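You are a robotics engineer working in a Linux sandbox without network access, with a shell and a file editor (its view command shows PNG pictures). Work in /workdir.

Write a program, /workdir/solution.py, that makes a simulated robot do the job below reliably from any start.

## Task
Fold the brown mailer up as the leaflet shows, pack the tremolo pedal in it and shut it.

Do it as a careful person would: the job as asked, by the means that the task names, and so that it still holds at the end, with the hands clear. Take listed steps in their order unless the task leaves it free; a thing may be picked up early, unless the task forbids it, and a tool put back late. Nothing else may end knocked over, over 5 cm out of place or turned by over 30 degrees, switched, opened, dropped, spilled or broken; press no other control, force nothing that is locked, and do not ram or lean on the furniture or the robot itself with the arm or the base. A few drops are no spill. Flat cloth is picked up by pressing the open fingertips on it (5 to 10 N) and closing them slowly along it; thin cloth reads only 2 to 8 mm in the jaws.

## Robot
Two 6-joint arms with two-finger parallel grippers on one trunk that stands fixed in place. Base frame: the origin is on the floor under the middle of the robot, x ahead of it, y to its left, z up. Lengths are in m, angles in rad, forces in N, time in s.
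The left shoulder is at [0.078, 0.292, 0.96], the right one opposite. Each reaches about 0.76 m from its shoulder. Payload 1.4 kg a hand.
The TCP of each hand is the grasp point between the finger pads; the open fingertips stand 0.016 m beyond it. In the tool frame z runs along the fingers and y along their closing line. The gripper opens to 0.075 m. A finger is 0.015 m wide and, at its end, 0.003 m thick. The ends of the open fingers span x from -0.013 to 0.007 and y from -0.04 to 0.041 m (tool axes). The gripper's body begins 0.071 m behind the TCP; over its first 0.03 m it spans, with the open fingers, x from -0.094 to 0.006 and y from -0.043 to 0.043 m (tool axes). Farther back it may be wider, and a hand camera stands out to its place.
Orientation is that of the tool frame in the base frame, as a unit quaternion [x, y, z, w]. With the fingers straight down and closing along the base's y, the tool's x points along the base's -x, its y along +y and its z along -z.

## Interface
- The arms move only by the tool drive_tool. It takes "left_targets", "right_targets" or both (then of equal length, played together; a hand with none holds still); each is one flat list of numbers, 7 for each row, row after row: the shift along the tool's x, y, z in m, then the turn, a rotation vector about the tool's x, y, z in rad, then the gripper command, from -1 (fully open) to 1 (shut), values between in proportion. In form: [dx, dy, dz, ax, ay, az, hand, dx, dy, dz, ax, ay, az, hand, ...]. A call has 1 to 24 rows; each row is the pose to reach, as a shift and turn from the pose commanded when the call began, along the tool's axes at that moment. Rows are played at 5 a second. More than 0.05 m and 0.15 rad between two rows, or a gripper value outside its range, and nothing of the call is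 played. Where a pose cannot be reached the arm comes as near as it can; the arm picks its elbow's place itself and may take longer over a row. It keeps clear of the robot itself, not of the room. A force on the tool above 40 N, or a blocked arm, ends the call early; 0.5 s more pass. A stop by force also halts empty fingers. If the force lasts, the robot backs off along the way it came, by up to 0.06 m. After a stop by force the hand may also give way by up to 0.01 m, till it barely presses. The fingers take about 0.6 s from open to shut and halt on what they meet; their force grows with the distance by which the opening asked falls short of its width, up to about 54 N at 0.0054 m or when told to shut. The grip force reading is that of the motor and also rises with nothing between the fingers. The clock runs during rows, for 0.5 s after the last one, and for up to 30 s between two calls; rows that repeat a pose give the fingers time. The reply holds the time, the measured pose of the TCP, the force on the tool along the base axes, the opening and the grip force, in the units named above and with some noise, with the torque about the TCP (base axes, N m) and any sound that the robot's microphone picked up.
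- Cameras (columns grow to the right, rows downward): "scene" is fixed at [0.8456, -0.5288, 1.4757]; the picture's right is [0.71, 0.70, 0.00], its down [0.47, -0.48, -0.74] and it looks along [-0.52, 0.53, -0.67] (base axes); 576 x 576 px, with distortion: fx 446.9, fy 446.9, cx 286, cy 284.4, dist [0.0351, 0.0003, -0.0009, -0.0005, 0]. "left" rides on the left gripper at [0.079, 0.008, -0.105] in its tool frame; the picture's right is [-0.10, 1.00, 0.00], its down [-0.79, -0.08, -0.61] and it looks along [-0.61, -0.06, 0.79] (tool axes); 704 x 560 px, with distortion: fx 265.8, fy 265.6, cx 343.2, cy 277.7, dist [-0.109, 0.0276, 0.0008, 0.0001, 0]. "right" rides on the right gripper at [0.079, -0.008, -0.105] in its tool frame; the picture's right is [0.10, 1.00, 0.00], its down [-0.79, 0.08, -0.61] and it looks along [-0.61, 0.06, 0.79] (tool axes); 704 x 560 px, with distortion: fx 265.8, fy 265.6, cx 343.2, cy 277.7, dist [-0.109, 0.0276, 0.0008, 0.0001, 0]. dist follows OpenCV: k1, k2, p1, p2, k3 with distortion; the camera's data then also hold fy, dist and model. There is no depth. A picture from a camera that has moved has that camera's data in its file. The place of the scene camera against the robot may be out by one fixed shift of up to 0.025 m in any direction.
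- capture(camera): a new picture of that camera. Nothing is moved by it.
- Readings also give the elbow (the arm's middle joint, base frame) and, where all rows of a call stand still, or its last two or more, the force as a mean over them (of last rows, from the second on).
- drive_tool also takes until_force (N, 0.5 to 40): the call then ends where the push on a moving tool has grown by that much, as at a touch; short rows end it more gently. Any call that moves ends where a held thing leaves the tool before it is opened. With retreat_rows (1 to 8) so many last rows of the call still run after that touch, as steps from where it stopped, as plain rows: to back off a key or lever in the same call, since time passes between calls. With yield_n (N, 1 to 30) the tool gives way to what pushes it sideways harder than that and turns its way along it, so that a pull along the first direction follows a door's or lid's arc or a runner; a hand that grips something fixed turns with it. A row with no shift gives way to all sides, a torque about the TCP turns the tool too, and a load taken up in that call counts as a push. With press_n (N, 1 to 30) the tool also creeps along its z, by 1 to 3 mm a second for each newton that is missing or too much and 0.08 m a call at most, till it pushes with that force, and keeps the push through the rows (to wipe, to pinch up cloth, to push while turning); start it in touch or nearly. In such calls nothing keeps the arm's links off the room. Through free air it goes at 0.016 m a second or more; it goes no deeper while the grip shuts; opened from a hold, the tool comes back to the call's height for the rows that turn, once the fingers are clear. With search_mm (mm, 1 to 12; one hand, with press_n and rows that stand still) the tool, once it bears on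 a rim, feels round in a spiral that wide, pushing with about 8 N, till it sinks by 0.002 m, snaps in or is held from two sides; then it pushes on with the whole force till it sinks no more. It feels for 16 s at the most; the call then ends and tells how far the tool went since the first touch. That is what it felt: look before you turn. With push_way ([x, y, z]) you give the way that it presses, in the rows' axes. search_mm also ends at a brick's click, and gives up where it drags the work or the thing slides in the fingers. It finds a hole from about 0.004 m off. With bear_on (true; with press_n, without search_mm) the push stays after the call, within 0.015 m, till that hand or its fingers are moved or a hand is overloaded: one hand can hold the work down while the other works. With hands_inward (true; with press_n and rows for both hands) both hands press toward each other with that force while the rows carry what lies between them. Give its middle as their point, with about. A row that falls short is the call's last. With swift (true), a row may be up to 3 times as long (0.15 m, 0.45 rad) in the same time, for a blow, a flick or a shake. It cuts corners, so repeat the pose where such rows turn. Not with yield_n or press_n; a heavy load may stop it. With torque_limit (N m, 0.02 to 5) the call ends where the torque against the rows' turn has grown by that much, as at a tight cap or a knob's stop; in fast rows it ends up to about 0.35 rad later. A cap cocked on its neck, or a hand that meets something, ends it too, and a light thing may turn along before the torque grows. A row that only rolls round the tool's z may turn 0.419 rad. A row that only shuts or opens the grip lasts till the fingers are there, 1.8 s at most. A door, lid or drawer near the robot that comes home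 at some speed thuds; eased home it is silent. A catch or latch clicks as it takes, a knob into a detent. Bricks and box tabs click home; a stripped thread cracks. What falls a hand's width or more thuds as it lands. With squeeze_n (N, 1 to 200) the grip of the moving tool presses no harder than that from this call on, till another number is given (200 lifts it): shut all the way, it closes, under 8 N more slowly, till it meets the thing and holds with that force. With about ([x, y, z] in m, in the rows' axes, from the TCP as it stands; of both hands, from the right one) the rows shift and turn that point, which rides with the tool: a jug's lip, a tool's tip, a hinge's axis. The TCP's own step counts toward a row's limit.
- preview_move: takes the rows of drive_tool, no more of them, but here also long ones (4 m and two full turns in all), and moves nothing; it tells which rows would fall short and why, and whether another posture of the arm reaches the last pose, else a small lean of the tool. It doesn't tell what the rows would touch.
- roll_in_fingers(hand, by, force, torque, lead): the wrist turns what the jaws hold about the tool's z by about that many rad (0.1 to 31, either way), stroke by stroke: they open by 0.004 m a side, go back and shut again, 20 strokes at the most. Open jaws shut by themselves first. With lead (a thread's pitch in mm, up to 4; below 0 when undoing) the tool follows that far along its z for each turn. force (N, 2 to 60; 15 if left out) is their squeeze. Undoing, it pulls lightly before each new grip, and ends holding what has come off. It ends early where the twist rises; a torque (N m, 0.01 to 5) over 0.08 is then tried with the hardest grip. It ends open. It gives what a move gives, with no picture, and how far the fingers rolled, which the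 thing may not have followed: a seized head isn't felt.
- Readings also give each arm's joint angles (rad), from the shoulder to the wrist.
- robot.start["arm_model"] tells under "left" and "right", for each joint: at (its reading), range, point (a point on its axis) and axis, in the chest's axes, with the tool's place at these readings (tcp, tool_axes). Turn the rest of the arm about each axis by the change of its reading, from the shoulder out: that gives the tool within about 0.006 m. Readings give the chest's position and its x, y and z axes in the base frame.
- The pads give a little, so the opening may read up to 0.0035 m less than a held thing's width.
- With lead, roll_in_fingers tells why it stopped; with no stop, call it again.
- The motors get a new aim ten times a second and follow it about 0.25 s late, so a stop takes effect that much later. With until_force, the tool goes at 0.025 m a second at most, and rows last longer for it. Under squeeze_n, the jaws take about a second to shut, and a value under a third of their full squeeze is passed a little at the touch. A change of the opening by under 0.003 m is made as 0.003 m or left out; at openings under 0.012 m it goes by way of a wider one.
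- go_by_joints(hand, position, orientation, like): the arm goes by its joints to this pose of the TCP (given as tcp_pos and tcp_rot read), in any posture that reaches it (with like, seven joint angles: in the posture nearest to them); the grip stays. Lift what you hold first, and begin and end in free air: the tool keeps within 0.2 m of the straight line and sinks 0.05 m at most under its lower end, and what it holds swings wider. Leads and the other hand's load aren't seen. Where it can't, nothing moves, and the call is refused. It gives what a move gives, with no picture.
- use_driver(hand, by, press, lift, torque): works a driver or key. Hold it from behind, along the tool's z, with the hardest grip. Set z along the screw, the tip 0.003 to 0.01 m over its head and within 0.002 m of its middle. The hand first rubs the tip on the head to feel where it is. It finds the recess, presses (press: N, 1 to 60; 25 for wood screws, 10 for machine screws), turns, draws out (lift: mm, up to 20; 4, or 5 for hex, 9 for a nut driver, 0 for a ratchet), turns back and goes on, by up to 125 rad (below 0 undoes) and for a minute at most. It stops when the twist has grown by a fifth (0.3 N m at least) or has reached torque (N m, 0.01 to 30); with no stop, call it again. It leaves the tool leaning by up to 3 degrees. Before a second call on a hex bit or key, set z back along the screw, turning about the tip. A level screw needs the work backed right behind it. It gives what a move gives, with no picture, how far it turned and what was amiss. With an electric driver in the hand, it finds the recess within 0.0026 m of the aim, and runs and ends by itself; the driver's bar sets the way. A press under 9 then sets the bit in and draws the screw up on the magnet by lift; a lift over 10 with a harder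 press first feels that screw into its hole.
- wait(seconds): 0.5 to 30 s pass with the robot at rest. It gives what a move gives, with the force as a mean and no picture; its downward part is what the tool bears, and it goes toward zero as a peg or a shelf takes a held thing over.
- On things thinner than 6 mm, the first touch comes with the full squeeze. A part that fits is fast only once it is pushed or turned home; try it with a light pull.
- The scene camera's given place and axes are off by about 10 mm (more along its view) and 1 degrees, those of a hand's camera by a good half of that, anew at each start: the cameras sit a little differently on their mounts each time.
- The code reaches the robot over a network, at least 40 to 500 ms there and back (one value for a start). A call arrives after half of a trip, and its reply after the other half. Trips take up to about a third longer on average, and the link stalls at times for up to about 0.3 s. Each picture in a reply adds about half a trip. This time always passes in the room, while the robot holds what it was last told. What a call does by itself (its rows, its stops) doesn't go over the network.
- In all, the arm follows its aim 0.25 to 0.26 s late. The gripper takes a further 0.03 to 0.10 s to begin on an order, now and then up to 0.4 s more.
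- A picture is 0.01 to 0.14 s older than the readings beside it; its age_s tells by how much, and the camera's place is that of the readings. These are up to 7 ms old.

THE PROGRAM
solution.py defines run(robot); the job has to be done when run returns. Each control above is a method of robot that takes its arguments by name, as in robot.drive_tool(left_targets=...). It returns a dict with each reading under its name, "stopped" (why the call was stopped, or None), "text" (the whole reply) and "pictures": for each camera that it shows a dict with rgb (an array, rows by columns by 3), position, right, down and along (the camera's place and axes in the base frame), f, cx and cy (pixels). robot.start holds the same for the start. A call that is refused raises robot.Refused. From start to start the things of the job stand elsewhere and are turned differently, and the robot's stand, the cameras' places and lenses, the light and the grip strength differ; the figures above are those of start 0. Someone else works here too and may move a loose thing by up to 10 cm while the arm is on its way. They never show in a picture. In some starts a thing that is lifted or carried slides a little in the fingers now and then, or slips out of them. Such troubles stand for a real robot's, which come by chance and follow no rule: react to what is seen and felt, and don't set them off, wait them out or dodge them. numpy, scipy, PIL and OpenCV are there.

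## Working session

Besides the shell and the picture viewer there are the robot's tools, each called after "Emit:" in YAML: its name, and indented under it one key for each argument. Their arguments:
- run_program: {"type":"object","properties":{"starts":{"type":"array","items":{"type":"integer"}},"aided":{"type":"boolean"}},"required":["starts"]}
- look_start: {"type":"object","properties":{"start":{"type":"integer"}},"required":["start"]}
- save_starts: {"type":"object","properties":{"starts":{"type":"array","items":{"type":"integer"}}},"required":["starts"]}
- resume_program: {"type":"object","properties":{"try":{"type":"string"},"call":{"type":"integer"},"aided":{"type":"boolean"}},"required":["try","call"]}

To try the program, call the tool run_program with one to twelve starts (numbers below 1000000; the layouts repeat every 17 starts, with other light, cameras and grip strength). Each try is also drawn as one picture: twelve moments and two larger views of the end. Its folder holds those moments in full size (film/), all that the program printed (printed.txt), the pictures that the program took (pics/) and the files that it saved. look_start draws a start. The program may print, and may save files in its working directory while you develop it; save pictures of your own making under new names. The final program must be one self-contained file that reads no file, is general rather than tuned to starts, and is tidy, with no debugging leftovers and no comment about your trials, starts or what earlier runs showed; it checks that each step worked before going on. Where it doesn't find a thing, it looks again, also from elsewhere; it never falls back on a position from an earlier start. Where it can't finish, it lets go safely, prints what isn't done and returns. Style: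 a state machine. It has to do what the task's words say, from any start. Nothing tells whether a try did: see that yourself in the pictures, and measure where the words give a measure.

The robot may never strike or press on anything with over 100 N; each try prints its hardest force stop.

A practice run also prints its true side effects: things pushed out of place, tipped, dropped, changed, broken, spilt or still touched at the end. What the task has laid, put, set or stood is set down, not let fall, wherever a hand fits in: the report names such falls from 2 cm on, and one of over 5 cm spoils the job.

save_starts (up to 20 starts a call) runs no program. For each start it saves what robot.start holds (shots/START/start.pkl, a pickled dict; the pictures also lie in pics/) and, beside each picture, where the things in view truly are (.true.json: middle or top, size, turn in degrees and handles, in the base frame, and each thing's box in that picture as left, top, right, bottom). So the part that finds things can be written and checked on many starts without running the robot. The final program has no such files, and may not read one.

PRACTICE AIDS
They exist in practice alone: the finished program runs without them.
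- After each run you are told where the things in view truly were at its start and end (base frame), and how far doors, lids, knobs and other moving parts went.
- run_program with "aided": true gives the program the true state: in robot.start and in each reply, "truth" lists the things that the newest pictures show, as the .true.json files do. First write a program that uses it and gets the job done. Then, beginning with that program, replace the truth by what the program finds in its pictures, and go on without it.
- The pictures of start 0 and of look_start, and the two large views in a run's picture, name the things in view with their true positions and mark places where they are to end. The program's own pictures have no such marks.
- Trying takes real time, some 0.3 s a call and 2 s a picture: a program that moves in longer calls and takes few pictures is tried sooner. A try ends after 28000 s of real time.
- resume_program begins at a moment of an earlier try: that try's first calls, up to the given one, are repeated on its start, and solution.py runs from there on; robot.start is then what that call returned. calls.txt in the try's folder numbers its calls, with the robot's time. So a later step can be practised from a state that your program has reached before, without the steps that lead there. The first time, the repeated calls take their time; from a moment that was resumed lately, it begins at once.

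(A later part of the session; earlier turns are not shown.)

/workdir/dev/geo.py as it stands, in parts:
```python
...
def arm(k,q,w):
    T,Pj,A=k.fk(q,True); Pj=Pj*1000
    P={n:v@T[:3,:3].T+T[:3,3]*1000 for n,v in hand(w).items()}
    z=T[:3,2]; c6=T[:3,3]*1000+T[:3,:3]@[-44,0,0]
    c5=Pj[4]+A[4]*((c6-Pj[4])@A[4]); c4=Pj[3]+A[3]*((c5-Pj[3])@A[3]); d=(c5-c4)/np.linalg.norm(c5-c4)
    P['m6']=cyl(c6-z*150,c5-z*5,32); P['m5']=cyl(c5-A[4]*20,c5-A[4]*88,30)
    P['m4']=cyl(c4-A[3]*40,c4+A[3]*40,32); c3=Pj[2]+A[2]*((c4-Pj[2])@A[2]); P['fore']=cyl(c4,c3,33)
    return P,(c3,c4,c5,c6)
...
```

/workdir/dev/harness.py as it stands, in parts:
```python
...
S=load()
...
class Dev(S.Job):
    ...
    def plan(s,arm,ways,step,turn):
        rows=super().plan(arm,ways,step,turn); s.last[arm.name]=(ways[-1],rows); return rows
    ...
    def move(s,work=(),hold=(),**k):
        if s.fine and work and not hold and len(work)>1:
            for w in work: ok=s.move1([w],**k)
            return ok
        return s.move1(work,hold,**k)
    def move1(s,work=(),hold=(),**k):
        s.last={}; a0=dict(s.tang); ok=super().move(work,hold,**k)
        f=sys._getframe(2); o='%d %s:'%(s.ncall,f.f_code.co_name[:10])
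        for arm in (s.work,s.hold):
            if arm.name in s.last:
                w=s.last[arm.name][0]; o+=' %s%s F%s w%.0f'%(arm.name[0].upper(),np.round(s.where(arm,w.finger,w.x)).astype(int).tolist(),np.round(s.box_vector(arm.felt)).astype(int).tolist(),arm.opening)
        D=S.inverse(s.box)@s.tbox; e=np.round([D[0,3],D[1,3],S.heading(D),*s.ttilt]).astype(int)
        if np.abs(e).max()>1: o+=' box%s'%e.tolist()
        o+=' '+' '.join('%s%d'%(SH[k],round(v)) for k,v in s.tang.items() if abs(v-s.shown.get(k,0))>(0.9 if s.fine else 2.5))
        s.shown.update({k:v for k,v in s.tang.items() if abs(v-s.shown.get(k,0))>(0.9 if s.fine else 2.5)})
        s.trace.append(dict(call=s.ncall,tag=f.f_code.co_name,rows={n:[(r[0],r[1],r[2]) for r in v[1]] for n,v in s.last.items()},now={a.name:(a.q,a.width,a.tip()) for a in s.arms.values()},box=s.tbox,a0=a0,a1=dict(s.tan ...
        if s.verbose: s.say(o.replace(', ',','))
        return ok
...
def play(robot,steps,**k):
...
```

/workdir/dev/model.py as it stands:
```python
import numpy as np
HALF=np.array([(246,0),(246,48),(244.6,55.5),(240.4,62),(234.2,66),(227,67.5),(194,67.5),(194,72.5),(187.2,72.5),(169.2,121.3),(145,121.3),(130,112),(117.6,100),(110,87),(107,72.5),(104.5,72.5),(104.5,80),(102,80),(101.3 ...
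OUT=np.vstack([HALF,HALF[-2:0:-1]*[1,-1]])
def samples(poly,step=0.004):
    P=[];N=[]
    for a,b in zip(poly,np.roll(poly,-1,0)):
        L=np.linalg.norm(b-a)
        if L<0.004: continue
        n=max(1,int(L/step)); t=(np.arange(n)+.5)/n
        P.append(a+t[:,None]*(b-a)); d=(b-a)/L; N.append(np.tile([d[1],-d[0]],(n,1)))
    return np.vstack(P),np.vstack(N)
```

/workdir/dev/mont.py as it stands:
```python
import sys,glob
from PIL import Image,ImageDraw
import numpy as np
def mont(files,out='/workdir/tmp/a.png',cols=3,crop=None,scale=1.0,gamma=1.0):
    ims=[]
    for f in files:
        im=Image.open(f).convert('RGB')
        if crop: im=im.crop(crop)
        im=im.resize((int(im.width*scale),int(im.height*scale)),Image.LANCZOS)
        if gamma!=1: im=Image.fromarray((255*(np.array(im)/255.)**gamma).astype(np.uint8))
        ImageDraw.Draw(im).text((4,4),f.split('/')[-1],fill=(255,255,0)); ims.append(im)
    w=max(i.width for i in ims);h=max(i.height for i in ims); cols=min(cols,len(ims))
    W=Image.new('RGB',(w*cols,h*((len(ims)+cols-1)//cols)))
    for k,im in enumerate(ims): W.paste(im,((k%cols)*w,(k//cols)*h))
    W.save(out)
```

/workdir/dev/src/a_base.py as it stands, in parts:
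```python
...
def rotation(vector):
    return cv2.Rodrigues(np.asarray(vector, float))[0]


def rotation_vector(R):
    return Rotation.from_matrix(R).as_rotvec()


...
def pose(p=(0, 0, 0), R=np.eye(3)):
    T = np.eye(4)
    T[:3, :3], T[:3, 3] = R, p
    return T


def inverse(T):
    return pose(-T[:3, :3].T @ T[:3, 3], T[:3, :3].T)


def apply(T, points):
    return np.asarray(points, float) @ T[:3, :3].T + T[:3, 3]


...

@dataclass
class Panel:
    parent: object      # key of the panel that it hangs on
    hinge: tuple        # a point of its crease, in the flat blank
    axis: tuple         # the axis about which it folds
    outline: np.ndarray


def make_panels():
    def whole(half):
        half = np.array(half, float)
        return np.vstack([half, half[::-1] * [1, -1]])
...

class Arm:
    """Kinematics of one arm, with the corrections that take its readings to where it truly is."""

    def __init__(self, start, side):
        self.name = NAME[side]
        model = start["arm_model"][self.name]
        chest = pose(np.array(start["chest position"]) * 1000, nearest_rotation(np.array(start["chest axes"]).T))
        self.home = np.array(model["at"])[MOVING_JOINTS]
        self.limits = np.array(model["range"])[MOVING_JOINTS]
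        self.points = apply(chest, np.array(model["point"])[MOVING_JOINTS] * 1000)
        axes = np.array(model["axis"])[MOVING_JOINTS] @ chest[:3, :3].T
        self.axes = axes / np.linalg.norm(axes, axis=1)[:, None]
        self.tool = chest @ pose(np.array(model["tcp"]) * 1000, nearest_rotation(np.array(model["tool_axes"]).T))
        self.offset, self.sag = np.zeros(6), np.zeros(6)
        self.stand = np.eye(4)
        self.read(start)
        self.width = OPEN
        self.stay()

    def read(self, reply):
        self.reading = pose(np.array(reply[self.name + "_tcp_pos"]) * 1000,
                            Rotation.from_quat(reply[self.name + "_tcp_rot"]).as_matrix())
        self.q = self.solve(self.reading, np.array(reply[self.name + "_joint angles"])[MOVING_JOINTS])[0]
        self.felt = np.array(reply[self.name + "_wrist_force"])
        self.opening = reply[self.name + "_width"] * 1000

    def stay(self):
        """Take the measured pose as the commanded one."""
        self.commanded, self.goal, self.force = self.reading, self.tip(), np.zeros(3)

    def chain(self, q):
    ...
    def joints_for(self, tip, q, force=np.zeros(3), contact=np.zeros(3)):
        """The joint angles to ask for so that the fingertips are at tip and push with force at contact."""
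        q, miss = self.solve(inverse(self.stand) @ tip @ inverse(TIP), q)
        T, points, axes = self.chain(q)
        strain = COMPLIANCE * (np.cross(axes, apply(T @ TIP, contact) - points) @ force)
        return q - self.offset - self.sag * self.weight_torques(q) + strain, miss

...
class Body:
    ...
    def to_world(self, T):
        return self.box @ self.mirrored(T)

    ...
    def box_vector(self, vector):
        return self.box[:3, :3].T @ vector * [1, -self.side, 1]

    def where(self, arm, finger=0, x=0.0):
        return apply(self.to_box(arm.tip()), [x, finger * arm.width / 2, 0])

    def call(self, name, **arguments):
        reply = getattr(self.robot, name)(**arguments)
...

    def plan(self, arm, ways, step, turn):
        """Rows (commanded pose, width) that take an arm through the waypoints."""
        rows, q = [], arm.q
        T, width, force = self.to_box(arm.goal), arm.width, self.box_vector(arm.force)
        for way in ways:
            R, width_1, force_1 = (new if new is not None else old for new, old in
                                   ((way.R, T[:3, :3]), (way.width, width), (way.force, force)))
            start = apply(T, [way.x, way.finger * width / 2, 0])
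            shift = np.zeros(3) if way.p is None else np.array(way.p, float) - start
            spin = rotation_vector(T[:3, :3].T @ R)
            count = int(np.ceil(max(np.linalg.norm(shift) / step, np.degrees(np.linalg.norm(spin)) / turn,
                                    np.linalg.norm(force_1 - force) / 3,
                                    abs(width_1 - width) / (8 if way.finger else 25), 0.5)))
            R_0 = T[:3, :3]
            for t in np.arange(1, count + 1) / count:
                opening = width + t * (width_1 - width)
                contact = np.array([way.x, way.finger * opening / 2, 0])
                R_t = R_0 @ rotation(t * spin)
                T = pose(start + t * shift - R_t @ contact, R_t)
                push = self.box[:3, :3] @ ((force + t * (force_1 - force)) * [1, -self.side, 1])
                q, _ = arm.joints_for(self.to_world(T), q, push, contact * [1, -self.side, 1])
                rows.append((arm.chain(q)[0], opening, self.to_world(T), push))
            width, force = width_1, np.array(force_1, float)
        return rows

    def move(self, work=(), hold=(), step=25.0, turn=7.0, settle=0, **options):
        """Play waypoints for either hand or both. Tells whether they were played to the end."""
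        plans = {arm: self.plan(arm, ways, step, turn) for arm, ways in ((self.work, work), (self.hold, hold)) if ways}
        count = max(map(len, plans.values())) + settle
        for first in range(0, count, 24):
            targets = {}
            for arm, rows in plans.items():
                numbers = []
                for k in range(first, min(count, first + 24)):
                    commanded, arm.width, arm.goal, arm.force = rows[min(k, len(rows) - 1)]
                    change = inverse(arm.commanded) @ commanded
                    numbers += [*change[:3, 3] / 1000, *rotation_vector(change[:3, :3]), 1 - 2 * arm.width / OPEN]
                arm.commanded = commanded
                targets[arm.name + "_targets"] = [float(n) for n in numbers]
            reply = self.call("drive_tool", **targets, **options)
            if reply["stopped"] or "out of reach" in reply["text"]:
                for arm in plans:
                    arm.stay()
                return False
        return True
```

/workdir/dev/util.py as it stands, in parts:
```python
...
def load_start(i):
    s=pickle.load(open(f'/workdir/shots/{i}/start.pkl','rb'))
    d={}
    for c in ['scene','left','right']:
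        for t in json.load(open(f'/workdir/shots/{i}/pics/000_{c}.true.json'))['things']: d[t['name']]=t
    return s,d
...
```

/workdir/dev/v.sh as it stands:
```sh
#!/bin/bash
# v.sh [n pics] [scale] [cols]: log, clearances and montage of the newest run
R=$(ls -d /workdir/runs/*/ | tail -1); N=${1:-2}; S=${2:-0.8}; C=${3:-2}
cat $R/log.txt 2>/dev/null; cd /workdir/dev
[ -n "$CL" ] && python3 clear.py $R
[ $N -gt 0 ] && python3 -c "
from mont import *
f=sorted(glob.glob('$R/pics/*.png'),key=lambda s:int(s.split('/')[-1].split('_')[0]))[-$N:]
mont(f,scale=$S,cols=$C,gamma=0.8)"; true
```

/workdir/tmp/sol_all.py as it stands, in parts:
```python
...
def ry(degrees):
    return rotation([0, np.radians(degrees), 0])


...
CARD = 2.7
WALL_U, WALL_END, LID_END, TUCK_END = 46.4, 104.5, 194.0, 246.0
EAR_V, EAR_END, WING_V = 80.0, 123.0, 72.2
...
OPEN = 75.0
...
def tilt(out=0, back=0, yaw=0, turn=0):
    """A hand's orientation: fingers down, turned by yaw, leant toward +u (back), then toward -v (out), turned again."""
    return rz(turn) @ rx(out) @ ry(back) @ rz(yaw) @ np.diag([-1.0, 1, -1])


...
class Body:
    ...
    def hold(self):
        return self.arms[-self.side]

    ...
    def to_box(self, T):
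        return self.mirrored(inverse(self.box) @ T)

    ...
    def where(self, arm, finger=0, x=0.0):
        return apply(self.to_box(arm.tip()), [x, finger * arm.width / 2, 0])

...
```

Emit:
resume_program:
  try: "023_start15"
  call: 4
  aided: true

```text
start 15: the program ran to its end; ended at 40 s after 31 calls; force stops 0; side effects: pedal box is still touched; picture: runs/025_start15/film.png
truly, at the start (base frame, m): brown mailer middle [0.38, 0.055, 0.741], turned -80.0 degrees; tremolo pedal middle [0.605, -0.161, 0.756], turned 73.0 degrees; brown mailer inside top [0.384, 0.055, 0.743], turned -80.0 degrees; brown mailer left front ear middle [0.29, 0.141, 0.741], turned to -0.0 degrees (shut 90.0, open 0.0); brown mailer left outer wall middle [0.361, 0.166, 0.741], turned to -0.0 degrees (shut 90.0, open 0.0); brown mailer front wall middle [0.306, 0.042, 0.741], turned to 0.0 degrees (shut 90.0, open 0.0); brown mailer right front ear middle [0.324, -0.056, 0.741], turned to -0.0 degrees (shut 90.0, open 0.0); brown mailer left wall top middle [0.355, 0.198, 0.741], turned to -0.0 degrees (shut 90.0, open 0.0); brown mailer right inner wall middle [0.41, -0.119, 0.741], turned to -0.0 degrees (shut 90.0, open 0.0); brown mailer right wall top middle [0.404, -0.088, 0.741], turned to -0.0 degrees (shut 90.0, open 0.0); brown mailer right outer wall middle [0.399, -0.056, 0.741], turned to -0.0 degrees (shut 90.0, open 0.0); brown mailer left inner wall middle [0.35, 0.229, 0.741], turned to -0.0 degrees (shut 90.0, open 0.0); brown mailer left back ear middle [0.436, 0.166, 0.741], turned to 0.0 degrees (shut 90.0, open 0.0); brown mailer back wall middle [0.454, 0.068, 0.741], turned to -0.0 degrees (shut 90.0, open 0.0);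 brown mailer right back ear middle [0.469, -0.031, 0.741], turned to 0.0 degrees (shut 90.0, open 0.0); brown mailer left lid wing middle [0.511, 0.172, 0.741], turned to 0.0 degrees (shut 90.0, open 0.0)
truly, at the end (base frame, m): brown mailer middle [0.38, 0.054, 0.741], turned -80.0 degrees; tremolo pedal middle [0.605, -0.161, 0.756], turned 73.0 degrees; brown mailer inside top [0.384, 0.055, 0.743], turned -80.0 degrees; brown mailer right front ear middle [0.325, -0.057, 0.742], turned to 0.0 degrees (shut 90.0, open 0.0); brown mailer front wall middle [0.306, 0.041, 0.742], turned to 0.1 degrees (shut 90.0, open 0.0); brown mailer right outer wall middle [0.4, -0.057, 0.741], turned to 0.0 degrees (shut 90.0, open 0.0); brown mailer left outer wall middle [0.361, 0.165, 0.742], turned to 0.0 degrees (shut 90.0, open 0.0); brown mailer back wall middle [0.455, 0.067, 0.741], turned to 0.0 degrees (shut 90.0, open 0.0); brown mailer right wall top middle [0.405, -0.089, 0.742], turned to -0.0 degrees (shut 90.0, open 0.0); brown mailer left front ear middle [0.29, 0.14, 0.742], turned to 0.0 degrees (shut 90.0, open 0.0); brown mailer right inner wall middle [0.41, -0.12, 0.742], turned to -0.0 degrees (shut 90.0, open 0.0); brown mailer left back ear middle [0.436, 0.165, 0.742], turned to 0.0 degrees (shut 90.0, open 0.0); brown mailer left wall top middle [0.356, 0.197, 0.742], turned to -0.0 degrees (shut 90.0, open 0.0); brown mailer right back ear middle [0.47, -0.032, 0.742], turned to 0.2 degrees (shut 90.0, open 0.0); brown mailer left inner wall middle [0.35, 0.228, 0.742], turned to -0.0 degrees (shut 90.0, open 0.0); brown mailer lid middle [0.528, 0.079, 0.742], turned to -0.0 degrees (shut 90.0, open 0.0)
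truly, parts that move: brown mailer left front ear turns from 90 (shut) to 0 (open) degrees: -0 at the start, -0 to -0 on the way, 0 at the end; brown mailer left outer wall turns from 90 (shut) to 0 (open) degrees: -0 at the start, -0 to -0 on the way, 0 at the end; brown mailer front wall turns from 90 (shut) to 0 (open) degrees: 0 at the start, 0 to 0.1 on the way, 0.1 at the end; brown mailer right front ear turns from 90 (shut) to 0 (open) degrees: -0 at the start, -0 to 7.6 on the way, 0 at the end; brown mailer left wall top turns from 90 (shut) to 0 (open) degrees: -0 at the start, -0 to -0 on the way, -0 at the end; brown mailer right inner wall turns from 90 (shut) to 0 (open) degrees: -0 at the start, -0 to -0 on the way, -0 at the end; brown mailer right wall top turns from 90 (shut) to 0 (open) degrees: -0 at the start, -0 to -0 on the way, -0 at the end; brown mailer right outer wall turns from 90 (shut) to 0 (open) degrees: -0 at the start, -0 to -0 on the way, 0 at the end
```

```bash
cd /workdir/dev; ./v.sh 1 1 1
```

```text
5 t: R[77,-128,30] F[-3,-1,0] w60 
6 t: R[76,-128,8] F[1,0,0] w60 
7 t: R[76,-129,-2] F[1,-1,6] w60 
8 t: R[75,-121,-2] F[-2,-1,0] w60 
9 t: R[76,-119,-2] F[-2,-2,1] w60 
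11 t: R[76,-119,2] F[-3,-3,1] w60 rbe5
12 t: R[76,-119,4] F[-4,-3,0] w60 rbe7
13 t: R[76,-119,4] F[0,-1,-2] w60 
14 t: R[75,-117,7] F[0,-1,-1] w60 rbe0
15 t: R[77,-115,11] F[-1,-2,0] w60 
16 t: R[67,-129,28] F[3,1,1] w60 
17 t: R[69,-128,7] F[-1,-1,1] w60 
18 t: R[68,-128,-3] F[1,0,4] w60 
19 t: R[69,-121,-2] F[-2,-2,1] w60 
20 t: R[69,-120,-2] F[-3,-3,1] w60 
21 t: R[70,-120,0] F[-1,-2,-1] w60 rbe3
22 t: R[70,-120,2] F[2,0,-1] w60 
23 t: R[70,-120,6] F[-2,-3,0] w60 rbe7
24 t: R[71,-118,8] F[0,0,-1] w60 rbe0
25 t: R[71,-118,11] F[1,0,-1] w60 
26 t: R[-66,-129,30] F[1,0,-1] w60 
27 t: R[-64,-129,7] F[0,-1,0] w60 
28 t: R[-65,-130,-3] F[0,-1,9] w60 
29 t: R[-63,-121,-1] F[0,-2,1] w60 
30 t: R[-63,-120,-2] F[2,-3,1] w60 
31 t: R[-63,-120,-1] F[2,-2,0] w60 
32 t: R[-63,-120,1] F[0,-1,-2] w60 rfe3
33 t: R[-63,-120,5] F[1,-1,-1] w60 rfe8
34 t: R[-63,-118,7] F[1,0,-1] w60 rfe0
35 t: R[-61,-114,10] F[0,-1,-1] w60 
```

```bash
cd /workdir/dev; cat top.py util.py mont.py; cat fit0.py; cat fit2.py
```

```text
from util import *
from model import OUT
ims=[]
for i in range(17):
    s,d=load_start(i); p=s['pictures']['scene']; Tc=cam_T(p); res=0.003
    x=np.arange(0.95,0.1,-res); y=np.arange(0.6,-0.4,-res); X,Y=np.meshgrid(x,y,indexing='ij')
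    px=proj(p,Tc,np.stack([X,Y,X*0+0.74],-1)).astype(np.float32)
    im=cv2.remap(p['rgb'],px[...,0],px[...,1],cv2.INTER_LINEAR).copy()
    f=lambda P:np.stack([(0.6-P[:,1])/res,(0.95-P[:,0])/res],1).astype(np.int32)
    T=true_frame(d); P=OUT@T[:2,:2].T+T[:2,3]; cv2.polylines(im,[f(P)],True,(255,0,0))
    a=np.radians(10); P=OUT@np.array([[np.cos(a),np.sin(a)],[-np.sin(a),np.cos(a)]])+[0.38,0.07]; cv2.polylines(im,[f(P)],True,(0,255,255))
    cv2.putText(im,'%d u=%d'%(i,(d['brown mailer']['yaw']+90+180)%360-180),(5,15),0,0.5,(255,255,0)); ims.append(im)
    print(i,d['brown mailer']['centre'][:2],round((d['brown mailer']['yaw']+90+180)%360-180),d['tremolo pedal']['centre'][:2],d['tremolo pedal']['yaw'])
ims+= [ims[0]*0]*3
Image.fromarray(np.vstack([np.hstack(ims[k:k+5]) for k in range(0,20,5)])).save('../tmp/a.png')
import json,pickle,numpy as np,cv2
from PIL import Image
def load_pic(path):
    p=json.load(open(path[:-4]+'.json'))
    for k in ['position','right','down','along','dist']: p[k]=np.array(p[k],float)
    p['rgb']=np.array(Image.open(path).convert('RGB'))
    return p
def load_start(i):
    s=pickle.load(open(f'/workdir/shots/{i}/start.pkl','rb'))
    d={}
    for c in ['scene','left','right']:
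        for t in json.load(open(f'/workdir/shots/{i}/pics/000_{c}.true.json'))['things']: d[t['name']]=t
    return s,d
def true_frame(d):
    m=d['brown mailer']; a=np.radians(m['yaw']+90)
    P=[];Q=[]
    T=np.eye(4); T[:3,:3]=[[np.cos(a),-np.sin(a),0],[np.sin(a),np.cos(a),0],[0,0,1]]; T[:3,3]=m['centre']; T[2,3]=0.74
    return T
def cam_T(p):
    R=np.stack([p['right'],p['down'],p['along']],1); u,_,vt=np.linalg.svd(R); T=np.eye(4); T[:3,:3]=u@vt; T[:3,3]=p['position']; return T
def proj(p,Tc,X):
    c=(np.asarray(X)-Tc[:3,3])@Tc[:3,:3]
    x=c[...,0]/c[...,2];y=c[...,1]/c[...,2];r2=x*x+y*y
    k1,k2,p1,p2,k3=p['dist']; g=1+r2*(k1+r2*(k2+r2*k3))
    return np.stack([p['f']*(x*g+2*p1*x*y+p2*(r2+2*x*x))+p['cx'],p['fy']*(y*g+p1*(r2+2*y*y)+2*p2*x*y)+p['cy']],-1)
def rectify(p,Tc,res=0.0003,z=0.003):
    # Tc: camera in mailer frame
    u=np.arange(0.26,-0.12,-res); v=np.arange(0.22,-0.22,-res)
    U,V=np.meshgrid(u,v,indexing='ij')
    px=proj(p,Tc,np.stack([U,V,U*0+z],-1)).astype(np.float32)
    return cv2.remap(p['rgb'],px[...,0],px[...,1],cv2.INTER_CUBIC)
import sys,glob
from PIL import Image,ImageDraw
import numpy as np
def mont(files,out='/workdir/tmp/a.png',cols=3,crop=None,scale=1.0,gamma=1.0):
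    ims=[]
    for f in files:
        im=Image.open(f).convert('RGB')
        if crop: im=im.crop(crop)
        im=im.resize((int(im.width*scale),int(im.height*scale)),Image.LANCZOS)
        if gamma!=1: im=Image.fromarray((255*(np.array(im)/255.)**gamma).astype(np.uint8))
        ImageDraw.Draw(im).text((4,4),f.split('/')[-1],fill=(255,255,0)); ims.append(im)
    w=max(i.width for i in ims);h=max(i.height for i in ims); cols=min(cols,len(ims))
    W=Image.new('RGB',(w*cols,h*((len(ims)+cols-1)//cols)))
    for k,im in enumerate(ims): W.paste(im,((k%cols)*w,(k//cols)*h))
    W.save(out)
from util import *
from lib0 import *
from model import *
from scipy.ndimage import map_coordinates
P2,N2=samples(OUT)
keep=~((np.abs(np.abs(P2[:,0])-0.049)<0.003)&(np.abs(P2[:,1])<0.124)&(np.abs(P2[:,1])>0.075))&~((np.abs(P2[:,0]-0.106)<0.006)&(np.abs(P2[:,1])<0.09))
P2,N2=P2[keep],N2[keep]
P3=np.c_[P2,np.full(len(P2),0.0027)]; N3=np.c_[N2,np.zeros(len(P2))]
def chroma(rgb):
    f=cv2.GaussianBlur(rgb.astype(np.float32),(0,0),0.8)
    return (f[...,0]-f[...,2])/(f.sum(2)/3+10), f.mean(2)
def fit(p,Tc,ranges=(30,20,12,8,5,3,3,3)):
    C,L=chroma(p['rgb']); H,W=C.shape
    dark=cv2.dilate((L<45).astype(np.uint8),np.ones((5,5),np.uint8))
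    Cs=np.clip(C,0.1,0.45)
    for rg in ranges:
        a=proj(p,Tc,P3); t=proj(p,Tc,P3+np.c_[-N3[:,1],N3[:,0],N3[:,2]]*0.001)-a; o=proj(p,Tc,P3+N3*0.001)-a
        n=np.c_[t[:,1],-t[:,0]]; n/=np.linalg.norm(n,axis=1)[:,None]; n*=np.sign((n*o).sum(1))[:,None]
        s=np.arange(-rg-2,rg+2.01,0.5); q=a[:,None]+s[None,:,None]*n[:,None]
        v=map_coordinates(Cs,[q[...,1],q[...,0]],order=1,mode='nearest'); dk=map_coordinates(dark,[q[...,1],q[...,0]],order=0,cval=1)
        g=(v[:,:-4]-v[:,4:])*(dk[:,2:-2]==0); sc=g*(1-0.3*(s[2:-2]/rg)**2)
        k=np.clip(sc.argmax(1),1,g.shape[1]-2); i=np.arange(len(k)); gm=g[i,k]
        den=g[i,k-1]-2*gm+g[i,k+1]; d=s[2:-2][k]+np.clip(0.25*(g[i,k-1]-g[i,k+1])/np.where(den<-1e-6,den,-1),-.3,.3)
        zc=((P3-Tc[:3,3])@Tc[:3,:3]); ok=(gm>0.06)&(zc[:,2]>0.03)&(np.linalg.norm(zc[:,:2],axis=1)<1.7*zc[:,2])
        tgt=a+d[:,None]*n
        for it in range(6):
            def res(x):
                T=Tc@pose(x[:3],rotv(x[3:])); return ((proj(p,T,P3[ok])-tgt[ok])*n[ok]).sum(1)
            r=res(np.zeros(6)); J=np.stack([(res(np.eye(6)[j]*1e-5)-r)/1e-5 for j in range(6)],1)
            w=1/(1+(r/(0.25*rg))**2)
            x=-np.linalg.solve(J.T@(J*w[:,None])+np.diag([1e4]*3+[1e2]*3)*rg**2/10,J.T@(w*r)); Tc=Tc@pose(x[:3],rotv(x[3:]))
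    return Tc,ok.sum(),np.median(np.abs(r)),ok,r
if __name__=='__main__':
  out={}
  for run in ['004_start6','004_start15','004_start8']:
    st,log=pickle.load(open(f'../runs/{run}/log.pkl','rb'))
    Tm=true_frame({t['name']:t for t in st['truth']})
    ims=[];out[run]=[]
    for h,T,r,p in log:
        Tc0=inv(Tm)@cam_T(p); Tc,n,e,ok,res=fit(p,Tc0)
        mount=inv(read_pose(r,h))@cam_T(p)
        Tt=Tm@Tc@inv(mount); Tr=read_pose(r,h)
        if run=='004_start15': print(h,n,round(e,2),np.round((Tt[:3,3]-Tr[:3,3])*1000,1),np.round(np.degrees(logR(Tt[:3,:3]@Tr[:3,:3].T)),1),np.round(mount[:3,3]*1000,1))
        out[run].append((h,T,r,Tm@Tc,mount,n,e))
        im=p['rgb'].copy()
        for x,y in proj(p,Tc,P3[ok]): cv2.circle(im,(int(round(x)),int(round(y))),1,(255,0,0),-1)
        ims.append(im)
        if np.linalg.norm(T[:3,3]-Tr[:3,3])>0.006: print([l for l in r['text'].split('\n') if 'short' in l or 'note' in l], [k for k in r if not k.startswith(('left_','right_'))])
    if run=='004_start15': Image.fromarray(np.vstack([np.hstack(ims[i:i+2]) for i in (0,16)])).save('../tmp/a.png')
  pickle.dump(out,open('../tmp/fits.pkl','wb'))
from fit0 import *
from scipy.optimize import least_squares
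np.set_printoptions(precision=2,suppress=True,linewidth=200)
out=pickle.load(open('../tmp/fits.pkl','rb'))
exec(open('fit1.py').read().split('def gtau')[1].split('for run')[0].join(['def gtau','']))
ALL={}
for run,L in out.items():
    st,log=pickle.load(open(f'../runs/{run}/log.pkl','rb'))
    Tm=true_frame({t['name']:t for t in st['truth']})
    for h in ('left','right'):
        k=Kin(st['arm_model'][h]); D=[]
        M=inv(read_pose(st,h))@cam_T(st['pictures'][h])
        qp=None
        for (hh,T,r,Tc,mount,n,e),l in zip(L,log):
            if hh!=h: continue
            q,_,_=k.ik(cam_T(l[3])@inv(M),joints(r,h),clip=False)
            qc,_,_=k.ik(T,q,clip=False)
            if np.abs(qc-q).max()<.1: D.append([q,Tc,gtau(k,q),np.sign(q-qp) if qp is not None else np.zeros(6),qc-q,l[3],e,n])
            qp=q
        def model(x,d): return pose([x[12],x[13],0],rotv([0,0,x[14]]))@k.fk(d[0]+x[:6]+x[15:21]*d[2])@M@pose(x[6:9],rotv(x[9:12]))
        def res(x,pr=True):
            R=[]
            for d in D:
                a=model(x,d)@inv(M);b=d[1]@inv(M)
                R.append(np.r_[(a[:3,3]-b[:3,3])*1000,np.degrees(logR(a[:3,:3]@b[:3,:3].T))*3])
            R=np.array(R)
            if not pr: return R
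            return np.r_[R.ravel(),x[:6]/0.05,x[6:9]/0.01,x[9:12]/0.01,x[12:14]/0.001,x[14]/0.004,x[15:21]/0.005]
        s=least_squares(res,np.zeros(21),loss='soft_l1')
        for d in D:
            Tc,n,e,ok,_=fit(d[5],inv(Tm)@model(s.x,d),(12,8,5,3,3,3)); d[1]=Tm@Tc; d[6]=e; d[7]=n
        s=least_squares(res,s.x,loss='soft_l1'); R=res(s.x,False)
        print(run,h,'rms',R.std(0)/[1,1,1,3,3,3],'dq',np.degrees(s.x[:6]),'m',s.x[6:9]*1000,np.degrees(s.x[9:12]),'c',np.degrees(s.x[15:]))
        ALL[run,h]=(s.x,M,D)
        if R.std(0).max()>1.3:
            for d,r in zip(D,R): print('   ',r/[1,1,1,3,3,3],d[7],round(d[6],2),d[0],d[2][3:],d[3])
pickle.dump(ALL,open('../tmp/cal.pkl','wb'))
```

```bash
cd /workdir/dev; python3 top.py >/dev/null; python3 -c "
from util import *
s,d=load_start(0); print([k for k in d if 'mailer' not in k]); print(s.keys())"
```

```text
['tremolo pedal']
dict_keys(['stopped', 'text', 'time', 'left_tcp_pos', 'left_tcp_rot', 'left_wrist_force', 'left_moment', 'left_width', 'left_grasp_force', 'left_joint angles', 'left_elbow', 'right_tcp_pos', 'right_tcp_rot', 'right_wrist_force', 'right_moment', 'right_width', 'right_grasp_force', 'right_joint angles', 'right_elbow', 'chest position', 'chest axes', 'pictures', 'arm_model'])
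```

View /workdir/tmp/a.png

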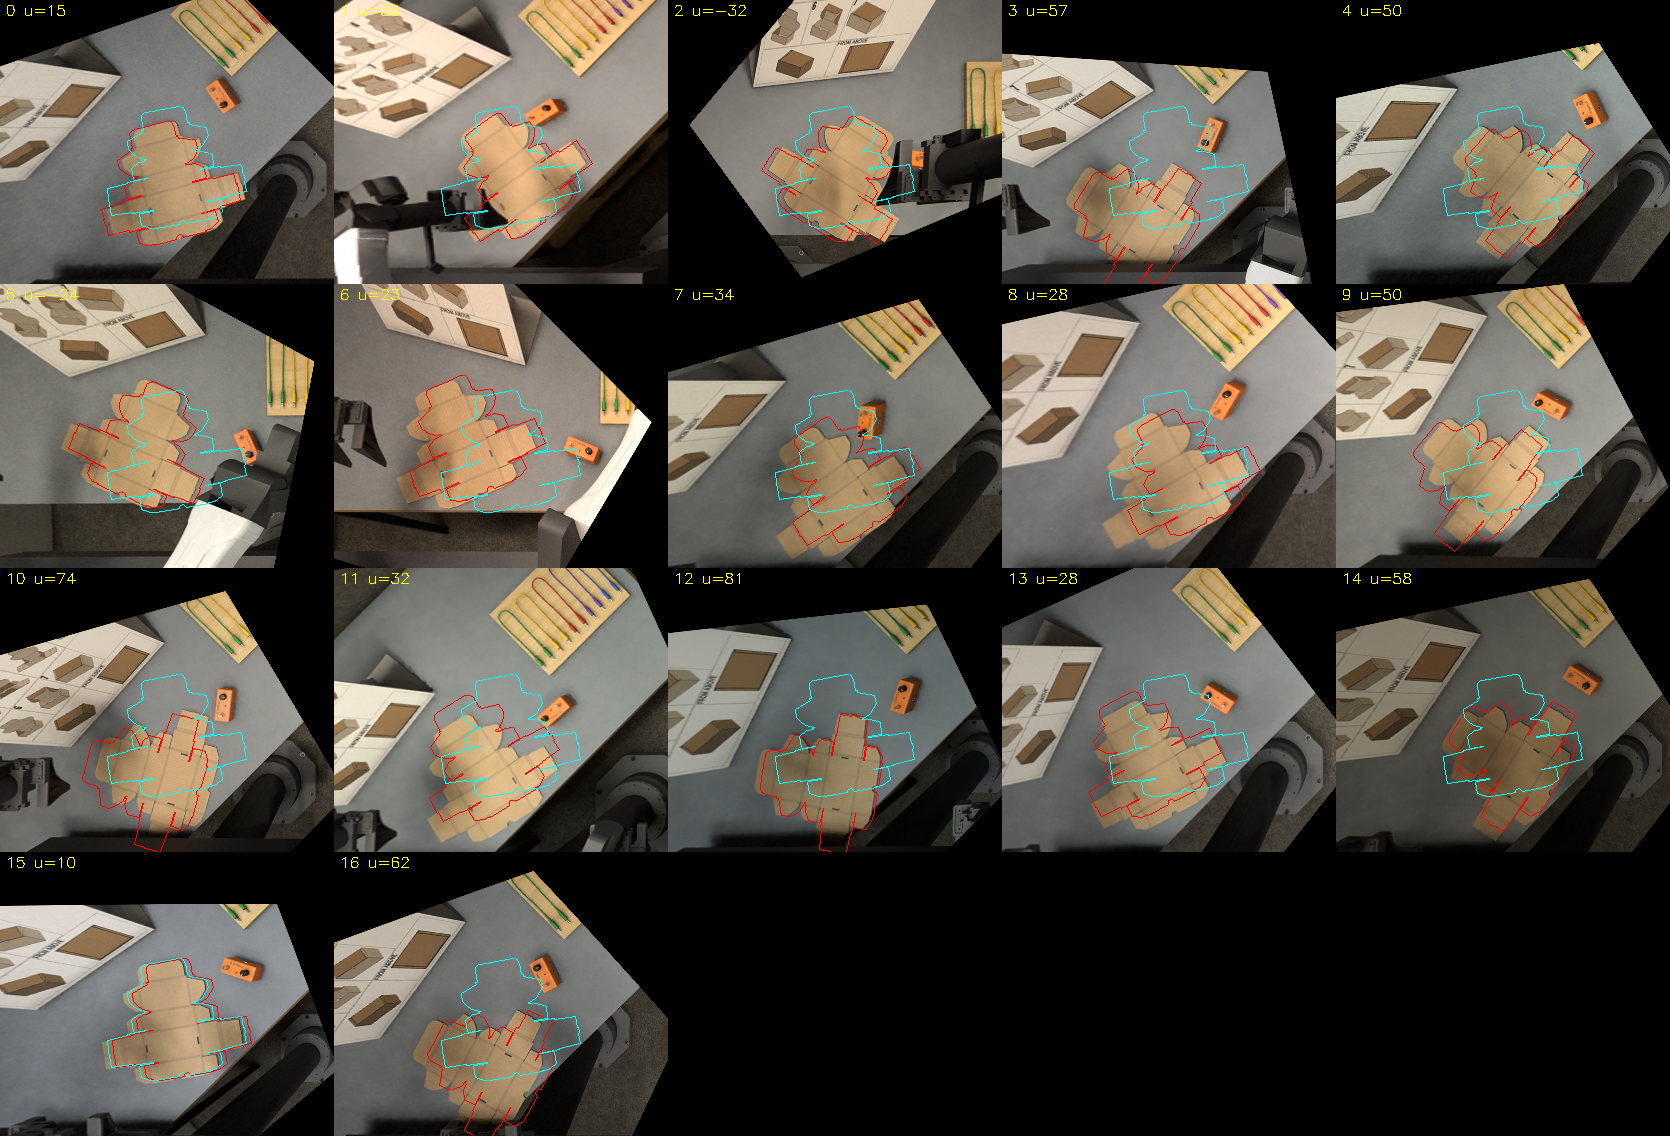

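```bash
cd /workdir; cat > dev/src/c_job.py <<'E'
class Job(Body):
    def __init__(self, robot):
        super().__init__(robot)
        self.angles = {}

    def ready(self):
        self.move(work=[Way([0, -170, 90], tilt(10), 60)], hold=[Way([0, 90, 90], tilt(-18, -20), OPEN)])

    def pin_far_wall(self, u):
        """Press the far outer wall down with one finger; the other hovers over the base."""
        def tip(z, R=None, force=None):
            return Way([u, 100, z], R, OPEN, force, finger=1, x=5)

        self.move(hold=[tip(25, tilt(-18, -20)), tip(CARD), tip(CARD, force=[0, 0, -18])], step=15)

    def rock_on_base(self, u):
        self.move(hold=[Way(R=tilt(-2, -20), finger=1, x=5), Way([u, 25, CARD], tilt(4, -20), force=[0, 0, -22], finger=-1, x=5)], turn=5)

    def let_go(self, height=25):
        self.move(hold=[Way(force=[0, 0, 0]), Way(self.to_box(self.hold.goal)[:3, 3] + [0, 0, height])])

    def get_under(self, u, edge, lift=14):
        """Lift a flat flap by friction on its edge, and roll the fingertip's other corner under it."""
        def corner(v, z, R=None, force=None, width=None):
            return Way([u, v, z], R, width, force, finger=-1, x=-6)

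        self.move([corner(edge - 6, 30, tilt(10, 2, turn=12), width=OPEN), corner(edge - 6, 6)])
        self.move([corner(edge - 6, -6)], step=5, settle=1)
        table = self.where(self.work, -1, -6)[2] + 0.6
        self.move([corner(edge - 6, table, force=[0, 0, -2]), corner(edge, table, force=[0, 1.5, -1.5]),
                   corner(edge, table, force=[0, 3, -1.5])], step=4, settle=1)
        z = table + lift
        self.move([corner(edge + 0.5, z, force=[0, 3, 0.5]), corner(edge + 1, z, tilt(15, -30, turn=12)),
                   corner(edge + 1, z, tilt(30, -30)), corner(edge + 1, z, tilt(48, -30, turn=-5))], step=4, turn=6)
        self.move([corner(edge + 16, table + 9, force=[0, 1, 0])], step=5)
        return table

    def break_wall(self, end):
        """First fold of the front (end -1) or the back (end 1) wall, from under its ear."""
        self.pin_far_wall(end * 25)
        table = self.get_under(end * 70 + 6, -EAR_END)
        R = tilt(60, -25 if end < 0 else -5)
        self.move([Way([end * 90, -68, table + 5], R, force=[0, 0.5, 0], finger=-1)], step=8)
        self.rock_on_base(end * 25)
        def under(angle, force):
            return Way(self.on_wall(end, angle, -68) + [0, 0, table], ry(-0.6 * angle * (end > 0)) @ R, force=force, finger=-1)
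        self.move([under(15, [0, 1.5, 4]), under(30, [0, 1, 3]), under(45, [0, 0, 1]), under(60, [0, 0, 0])], step=6)
        self.move([under(30, None), under(12, None), Way([end * 88, -140, 10], R, finger=-1), Way([end * 80, -140, 30], tilt(30), finger=-1)])
        self.let_go()

    @staticmethod
    def on_wall(end, angle, v, radius=45.0, off=3.0):
        a = np.radians(angle)
        return np.array([end * (WALL_U + radius * np.cos(a) + off * np.sin(a)), v,
                         CARD / 2 + radius * np.sin(a) - off * np.cos(a)])
E
cat > solution.py <<'E'
import sys; sys.path.insert(0,'/workdir/dev')
from harness import *
Way=S.Way; tilt=S.tilt
def fine(j): j.fine=1
def run(robot):
    play(robot,['ready',fine,('break_wall',-1),('break_wall',1)])
E
cd dev; python3 clear.py
```

```text
LONG ROW left
LONG ROW left
15 break_wall r.f-11 table 4
17 break_wall r.f-11 table 7
22 break_wall r.f-11 table 7
39 break_wall r.f-11 table 8
```

```bash
cd /workdir; python3 - <<'E'
s=open('dev/src/a_base.py').read()
old=s[s.index("    def plan(self"):s.index("    def move(self")]
new='''    def plan(self, arm, ways, step, turn):
        """The rows that take an arm through the waypoints."""
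        rows, q, last = [], arm.q, arm.row
        mirror = np.array([1, -self.side, 1])
        for way in ways:
            T, force = self.to_box(last.goal), self.box_vector(last.force)
            R, width, push = (new if new is not None else old for new, old in
                              ((way.R, T[:3, :3]), (way.width, last.width), (way.force, force)))
            start = apply(T, [way.x, way.finger * last.width / 2, 0])
            shift = np.zeros(3) if way.p is None else np.array(way.p, float) - start
            spin = rotation_vector(T[:3, :3].T @ R)
            contact = np.array([way.x, way.finger * width / 2, 0]) * mirror
            count = int(np.ceil(max(np.linalg.norm(shift) / step, np.degrees(np.linalg.norm(spin)) / turn,
                                    np.linalg.norm(push - force) / 3,
                                    np.linalg.norm(contact - last.contact) * np.linalg.norm(force) / 250,
                                    abs(width - last.width) / (8 if way.finger else 25), 0.5)))
            for t in np.arange(1, count + 1) / count:
                opening = last.width + t * (width - last.width)
                R_t = T[:3, :3] @ rotation(t * spin)
                goal = self.to_world(pose(start + t * shift - R_t @ [way.x, way.finger * opening / 2, 0], R_t))
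                row = Row(None, goal, opening, self.box[:3, :3] @ ((force + t * (push - force)) * mirror),
                          last.contact + t * (contact - last.contact))
                q, _ = arm.joints_for(goal, q, row.force, row.contact)
                row.commanded = arm.chain(q)[0]
                rows.append(row)
            last = rows[-1]
        return rows

'''
s=s.replace(old,new)
s=s.replace('''                    commanded, arm.width, arm.goal, arm.force = rows[min(k, len(rows) - 1)]
                    change = inverse(arm.commanded) @ commanded
                    numbers += [*change[:3, 3] / 1000, *rotation_vector(change[:3, :3]), 1 - 2 * arm.width / OPEN]
                arm.commanded = commanded
''','''                    row = rows[min(k, len(rows) - 1)]
                    change = inverse(arm.row.commanded) @ row.commanded
                    numbers += [*change[:3, 3] / 1000, *rotation_vector(change[:3, :3]), 1 - 2 * row.width / OPEN]
                arm.row = row
''')
s=s.replace('''        self.width = OPEN
        self.stay()
''','''        self.stay(OPEN)
''')
s=s.replace('''    def stay(self):
        """Take the measured pose as the commanded one."""
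        self.commanded, self.goal, self.force = self.reading, self.tip(), np.zeros(3)
''','''    def stay(self, width=None):
        """Take the measured pose as the commanded one."""
        self.row = Row(self.reading, self.tip(), self.row.width if width is None else width, np.zeros(3), np.zeros(3))
''')
s=s.replace('''class Arm:
''','''@dataclass
class Row:
    commanded: np.ndarray   # the pose that the arm is told
    goal: np.ndarray        # the pose that the fingertips are to take by it
    width: float
    force: np.ndarray       # what they are to exert
    contact: np.ndarray     # and where, in their own frame


class Arm:
''')
s=s.replace("finger * arm.width / 2, 0])\n\n    def call","finger * arm.row.width / 2, 0])\n\n    def call")
open('dev/src/a_base.py','w').write(s)
s=open('dev/harness.py').read()
s=s.replace("[(r[0],r[1],r[2]) for r in v[1]]","[(r.commanded,r.width,r.goal) for r in v[1]]").replace("(a.q,a.width,a.tip())","(a.q,a.row.width,a.tip())")
open('dev/harness.py','w').write(s)
s=open('dev/src/c_job.py').read()
s=s.replace("self.hold.goal","self.hold.row.goal")
open('dev/src/c_job.py','w').write(s)
E
rm tmp/ck/*; cd dev; python3 clear.py
```

```text
15 break_wall r.f-11 table 4
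17 break_wall r.f-11 table 7
22 break_wall r.f-11 table 7
39 break_wall r.f-11 table 8
```

Emit:
run_program:
  starts: [15]
  aided: true

```text
start 15: the program ran to its end; ended at 76 s after 50 calls; force stops 0; side effects: none; picture: runs/026_start15/film.png
truly, at the start (base frame, m): brown mailer middle [0.38, 0.055, 0.741], turned -80.0 degrees; tremolo pedal middle [0.605, -0.161, 0.756], turned 73.0 degrees; brown mailer inside top [0.384, 0.055, 0.743], turned -80.0 degrees; brown mailer left front ear middle [0.29, 0.141, 0.741], turned to -0.0 degrees (shut 90.0, open 0.0); brown mailer left outer wall middle [0.361, 0.166, 0.741], turned to -0.0 degrees (shut 90.0, open 0.0); brown mailer front wall middle [0.306, 0.042, 0.741], turned to 0.0 degrees (shut 90.0, open 0.0); brown mailer right front ear middle [0.324, -0.056, 0.741], turned to -0.0 degrees (shut 90.0, open 0.0); brown mailer left wall top middle [0.355, 0.198, 0.741], turned to -0.0 degrees (shut 90.0, open 0.0); brown mailer right inner wall middle [0.41, -0.119, 0.741], turned to -0.0 degrees (shut 90.0, open 0.0); brown mailer right wall top middle [0.404, -0.088, 0.741], turned to -0.0 degrees (shut 90.0, open 0.0); brown mailer right outer wall middle [0.399, -0.056, 0.741], turned to -0.0 degrees (shut 90.0, open 0.0); brown mailer left inner wall middle [0.35, 0.229, 0.741], turned to -0.0 degrees (shut 90.0, open 0.0); brown mailer left back ear middle [0.436, 0.166, 0.741], turned to 0.0 degrees (shut 90.0, open 0.0); brown mailer back wall middle [0.454, 0.068, 0.741], turned to -0.0 degrees (shut 90.0, open 0.0); brown mailer right back ear middle [0.469, -0.031, 0.741], turned to 0.0 degrees (shut 90.0, open 0.0); brown mailer left lid wing middle [0.511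, 0.172, 0.741], turned to 0.0 degrees (shut 90.0, open 0.0)
truly, at the end (base frame, m): brown mailer middle [0.381, 0.055, 0.742], turned -80.0 degrees; tremolo pedal middle [0.605, -0.162, 0.756], turned 73.0 degrees; brown mailer inside top [0.385, 0.056, 0.743], turned -80.0 degrees; brown mailer right back ear middle [0.471, -0.03, 0.742], turned to 0.0 degrees (shut 90.0, open 0.0); brown mailer left outer wall middle [0.361, 0.166, 0.742], turned to 0.0 degrees (shut 90.0, open 0.0); brown mailer left back ear middle [0.436, 0.166, 0.742], turned to 1.4 degrees (shut 90.0, open 0.0); brown mailer back wall middle [0.455, 0.068, 0.741], turned to 0.0 degrees (shut 90.0, open 0.0); brown mailer right lid wing middle [0.544, -0.01, 0.742], turned to 0.0 degrees (shut 90.0, open 0.0); brown mailer left wall top middle [0.355, 0.197, 0.742], turned to 0.5 degrees (shut 90.0, open 0.0); brown mailer right outer wall middle [0.401, -0.056, 0.742], turned to 0.0 degrees (shut 90.0, open 0.0); brown mailer right wall top middle [0.407, -0.088, 0.742], turned to 0.0 degrees (shut 90.0, open 0.0); brown mailer left front ear middle [0.29, 0.14, 0.742], turned to 1.3 degrees (shut 90.0, open 0.0); brown mailer right inner wall middle [0.412, -0.119, 0.742], turned to -0.0 degrees (shut 90.0, open 0.0); brown mailer front wall middle [0.307, 0.042, 0.742], turned to 0.1 degrees (shut 90.0, open 0.0); brown mailer left inner wall middle [0.349, 0.228, 0.742], turned to -0.0 degrees (shut 90.0, open 0.0); brown mailer left lid wing middle [0.511, 0.173, 0.742], turned to 1.4 degrees (shut 90.0, open 0.0)
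truly, parts that move: brown mailer left front ear turns from 90 (shut) to 0 (open) degrees: -0 at the start, -0 to 4.9 on the way, 1.3 at the end; brown mailer left outer wall turns from 90 (shut) to 0 (open) degrees: -0 at the start, -0 to 5.3 on the way, 0 at the end; brown mailer front wall turns from 90 (shut) to 0 (open) degrees: 0 at the start, 0 to 0.8 on the way, 0.1 at the end; brown mailer right front ear turns from 90 (shut) to 0 (open) degrees: -0 at the start, -0.7 to 117.4 on the way, 62.3 at the end; brown mailer left wall top turns from 90 (shut) to 0 (open) degrees: -0 at the start, -0 to 0.5 on the way, 0.5 at the end; brown mailer right inner wall turns from 90 (shut) to 0 (open) degrees: -0 at the start, -0 to -0 on the way, -0 at the end; brown mailer right wall top turns from 90 (shut) to 0 (open) degrees: -0 at the start, -0 to -0 on the way, 0 at the end; brown mailer right outer wall turns from 90 (shut) to 0 (open) degrees: -0 at the start, -0.1 to -0 on the way, 0 at the end
```

```bash
cd /workdir/dev; ./v.sh 0
```

```text
1 ready: R[0,-170,92] F[0,0,0] w59 L[0,90,91] F[0,0,0] w75 
== ready call 2 t=6 
3 pin_far_wa: L[-29,102,1] F[-2,3,27] w74 
4 get_under: R[-65,-131,30] F[0,-1,0] w75 
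5 get_under: R[-66,-129,8] F[0,0,1] w75 
6 get_under: R[-65,-129,-2] F[-1,-1,5] w75 
7 get_under: R[-65,-130,-2] F[0,0,0] w75 
8 get_under: R[-62,-120,-1] F[-1,-1,0] w75 
9 get_under: R[-62,-119,-2] F[2,-2,3] w75 
10 get_under: R[-62,-119,10] F[0,-1,-1] w75 box[0,0,0,2,3] lfe2 lo2 rfe5 lbe2 lw2
11 get_under: R[-62,-118,13] F[2,-2,-1] w75 box[0,0,0,2,4] rfe6
12 get_under: R[-63,-119,15] F[1,-1,-1] w75 box[0,0,0,3,5] 
13 get_under: R[-64,-119,15] F[0,0,1] w75 box[0,0,0,4,6] lfe4 lo4 lbe3
14 get_under: R[-66,-109,5] F[-1,-1,0] w75 box[0,0,0,4,6] 
   !! right hand out of reach, approached as far as the arm can: row 4 (row 4: the arm would meet the robot's body; short by 0.008 m and 0.07 rad)
15 break_wall: R[-78,-90,2] F[1,-1,0] w75 box[0,0,0,5,8] lfe5 lo5 rfe8 lbe5 lw3
16 rock_on_ba: L[-31,28,0] F[-1,1,23] w75 lfe1 lo0 rfe31 lbe1 lw1
   !! right hand out of reach, approached as far as the arm can: row 1 (row 1: the arm would meet the robot's body; short by 0.006 m and 0.035 rad)
17 break_wall: R[-78,-90,2] F[0,-1,0] w75 
   !! right hand out of reach, approached as far as the arm can: row 1 (row 1: the arm would meet the robot's body; short by 0.005 m and 0.035 rad)
18 break_wall: R[-78,-89,3] F[0,-1,0] w75 
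19 break_wall: R[-79,-72,29] F[0,0,-2] w75 rfe109
20 break_wall: R[-70,-67,42] F[-1,0,-1] w75 rfe111
   !! right hand out of reach, approached as far as the arm can: row 1 (row 1: the arm would meet the robot's body; short by 0.006 m and 0.0 rad)
21 break_wall: R[-81,-67,32] F[1,-1,2] w75 rfe116
   !! right hand out of reach, approached as far as the arm can: row 1 (row 1: the arm would meet the robot's body; short by 0.012 m and 0.017 rad)
22 break_wall: R[-82,-67,29] F[0,-1,3] w75 rfe117
23 break_wall: R[-88,-140,10] F[-1,0,0] w75 rfe62
24 break_wall: R[-82,-138,29] F[-1,1,0] w75 
25 let_go: L[-21,62,30] F[0,0,-1] w75 
== break_wall[-1] call 26 t=41 rfe62
27 pin_far_wa: L[22,104,1] F[-1,1,25] w74 
28 get_under: R[73,-127,27] F[-2,-1,-1] w75 
29 get_under: R[74,-127,6] F[0,-1,1] w75 
30 get_under: R[73,-127,-3] F[-2,-1,6] w75 
31 get_under: R[74,-128,-3] F[1,1,7] w75 
32 get_under: R[73,-124,-3] F[-2,-4,4] w75 
33 get_under: R[73,-122,-2] F[3,-3,7] w75 
34 get_under: R[74,-119,5] F[0,-2,-1] w75 box[0,0,0,1,2] lo1 rbe2
35 get_under: R[75,-110,10] F[2,0,-2] w75 lo0 rbe0
36 get_under: R[74,-112,10] F[1,0,0] w75 
37 get_under: R[73,-114,13] F[0,1,0] w75 
38 get_under: R[74,-103,6] F[-1,-1,2] w75 
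39 break_wall: R[88,-67,3] F[-2,-1,4] w75 
40 rock_on_ba: L[19,30,-1] F[0,1,22] w75 
41 break_wall: R[89,-61,12] F[2,0,-1] w75 
42 break_wall: R[85,-62,21] F[2,0,-1] w75 
43 break_wall: R[78,-66,26] F[1,0,-1] w75 
44 break_wall: R[68,-67,30] F[0,0,0] w75 
45 break_wall: R[86,-68,15] F[-1,1,2] w75 
46 break_wall: R[90,-66,5] F[0,0,1] w75 
47 break_wall: R[86,-140,7] F[-2,0,0] w75 
48 break_wall: R[80,-139,28] F[-3,0,0] w75 
49 let_go: L[30,63,30] F[-1,1,-1] w75 
== break_wall[1] call 50 t=76 rfe62
```

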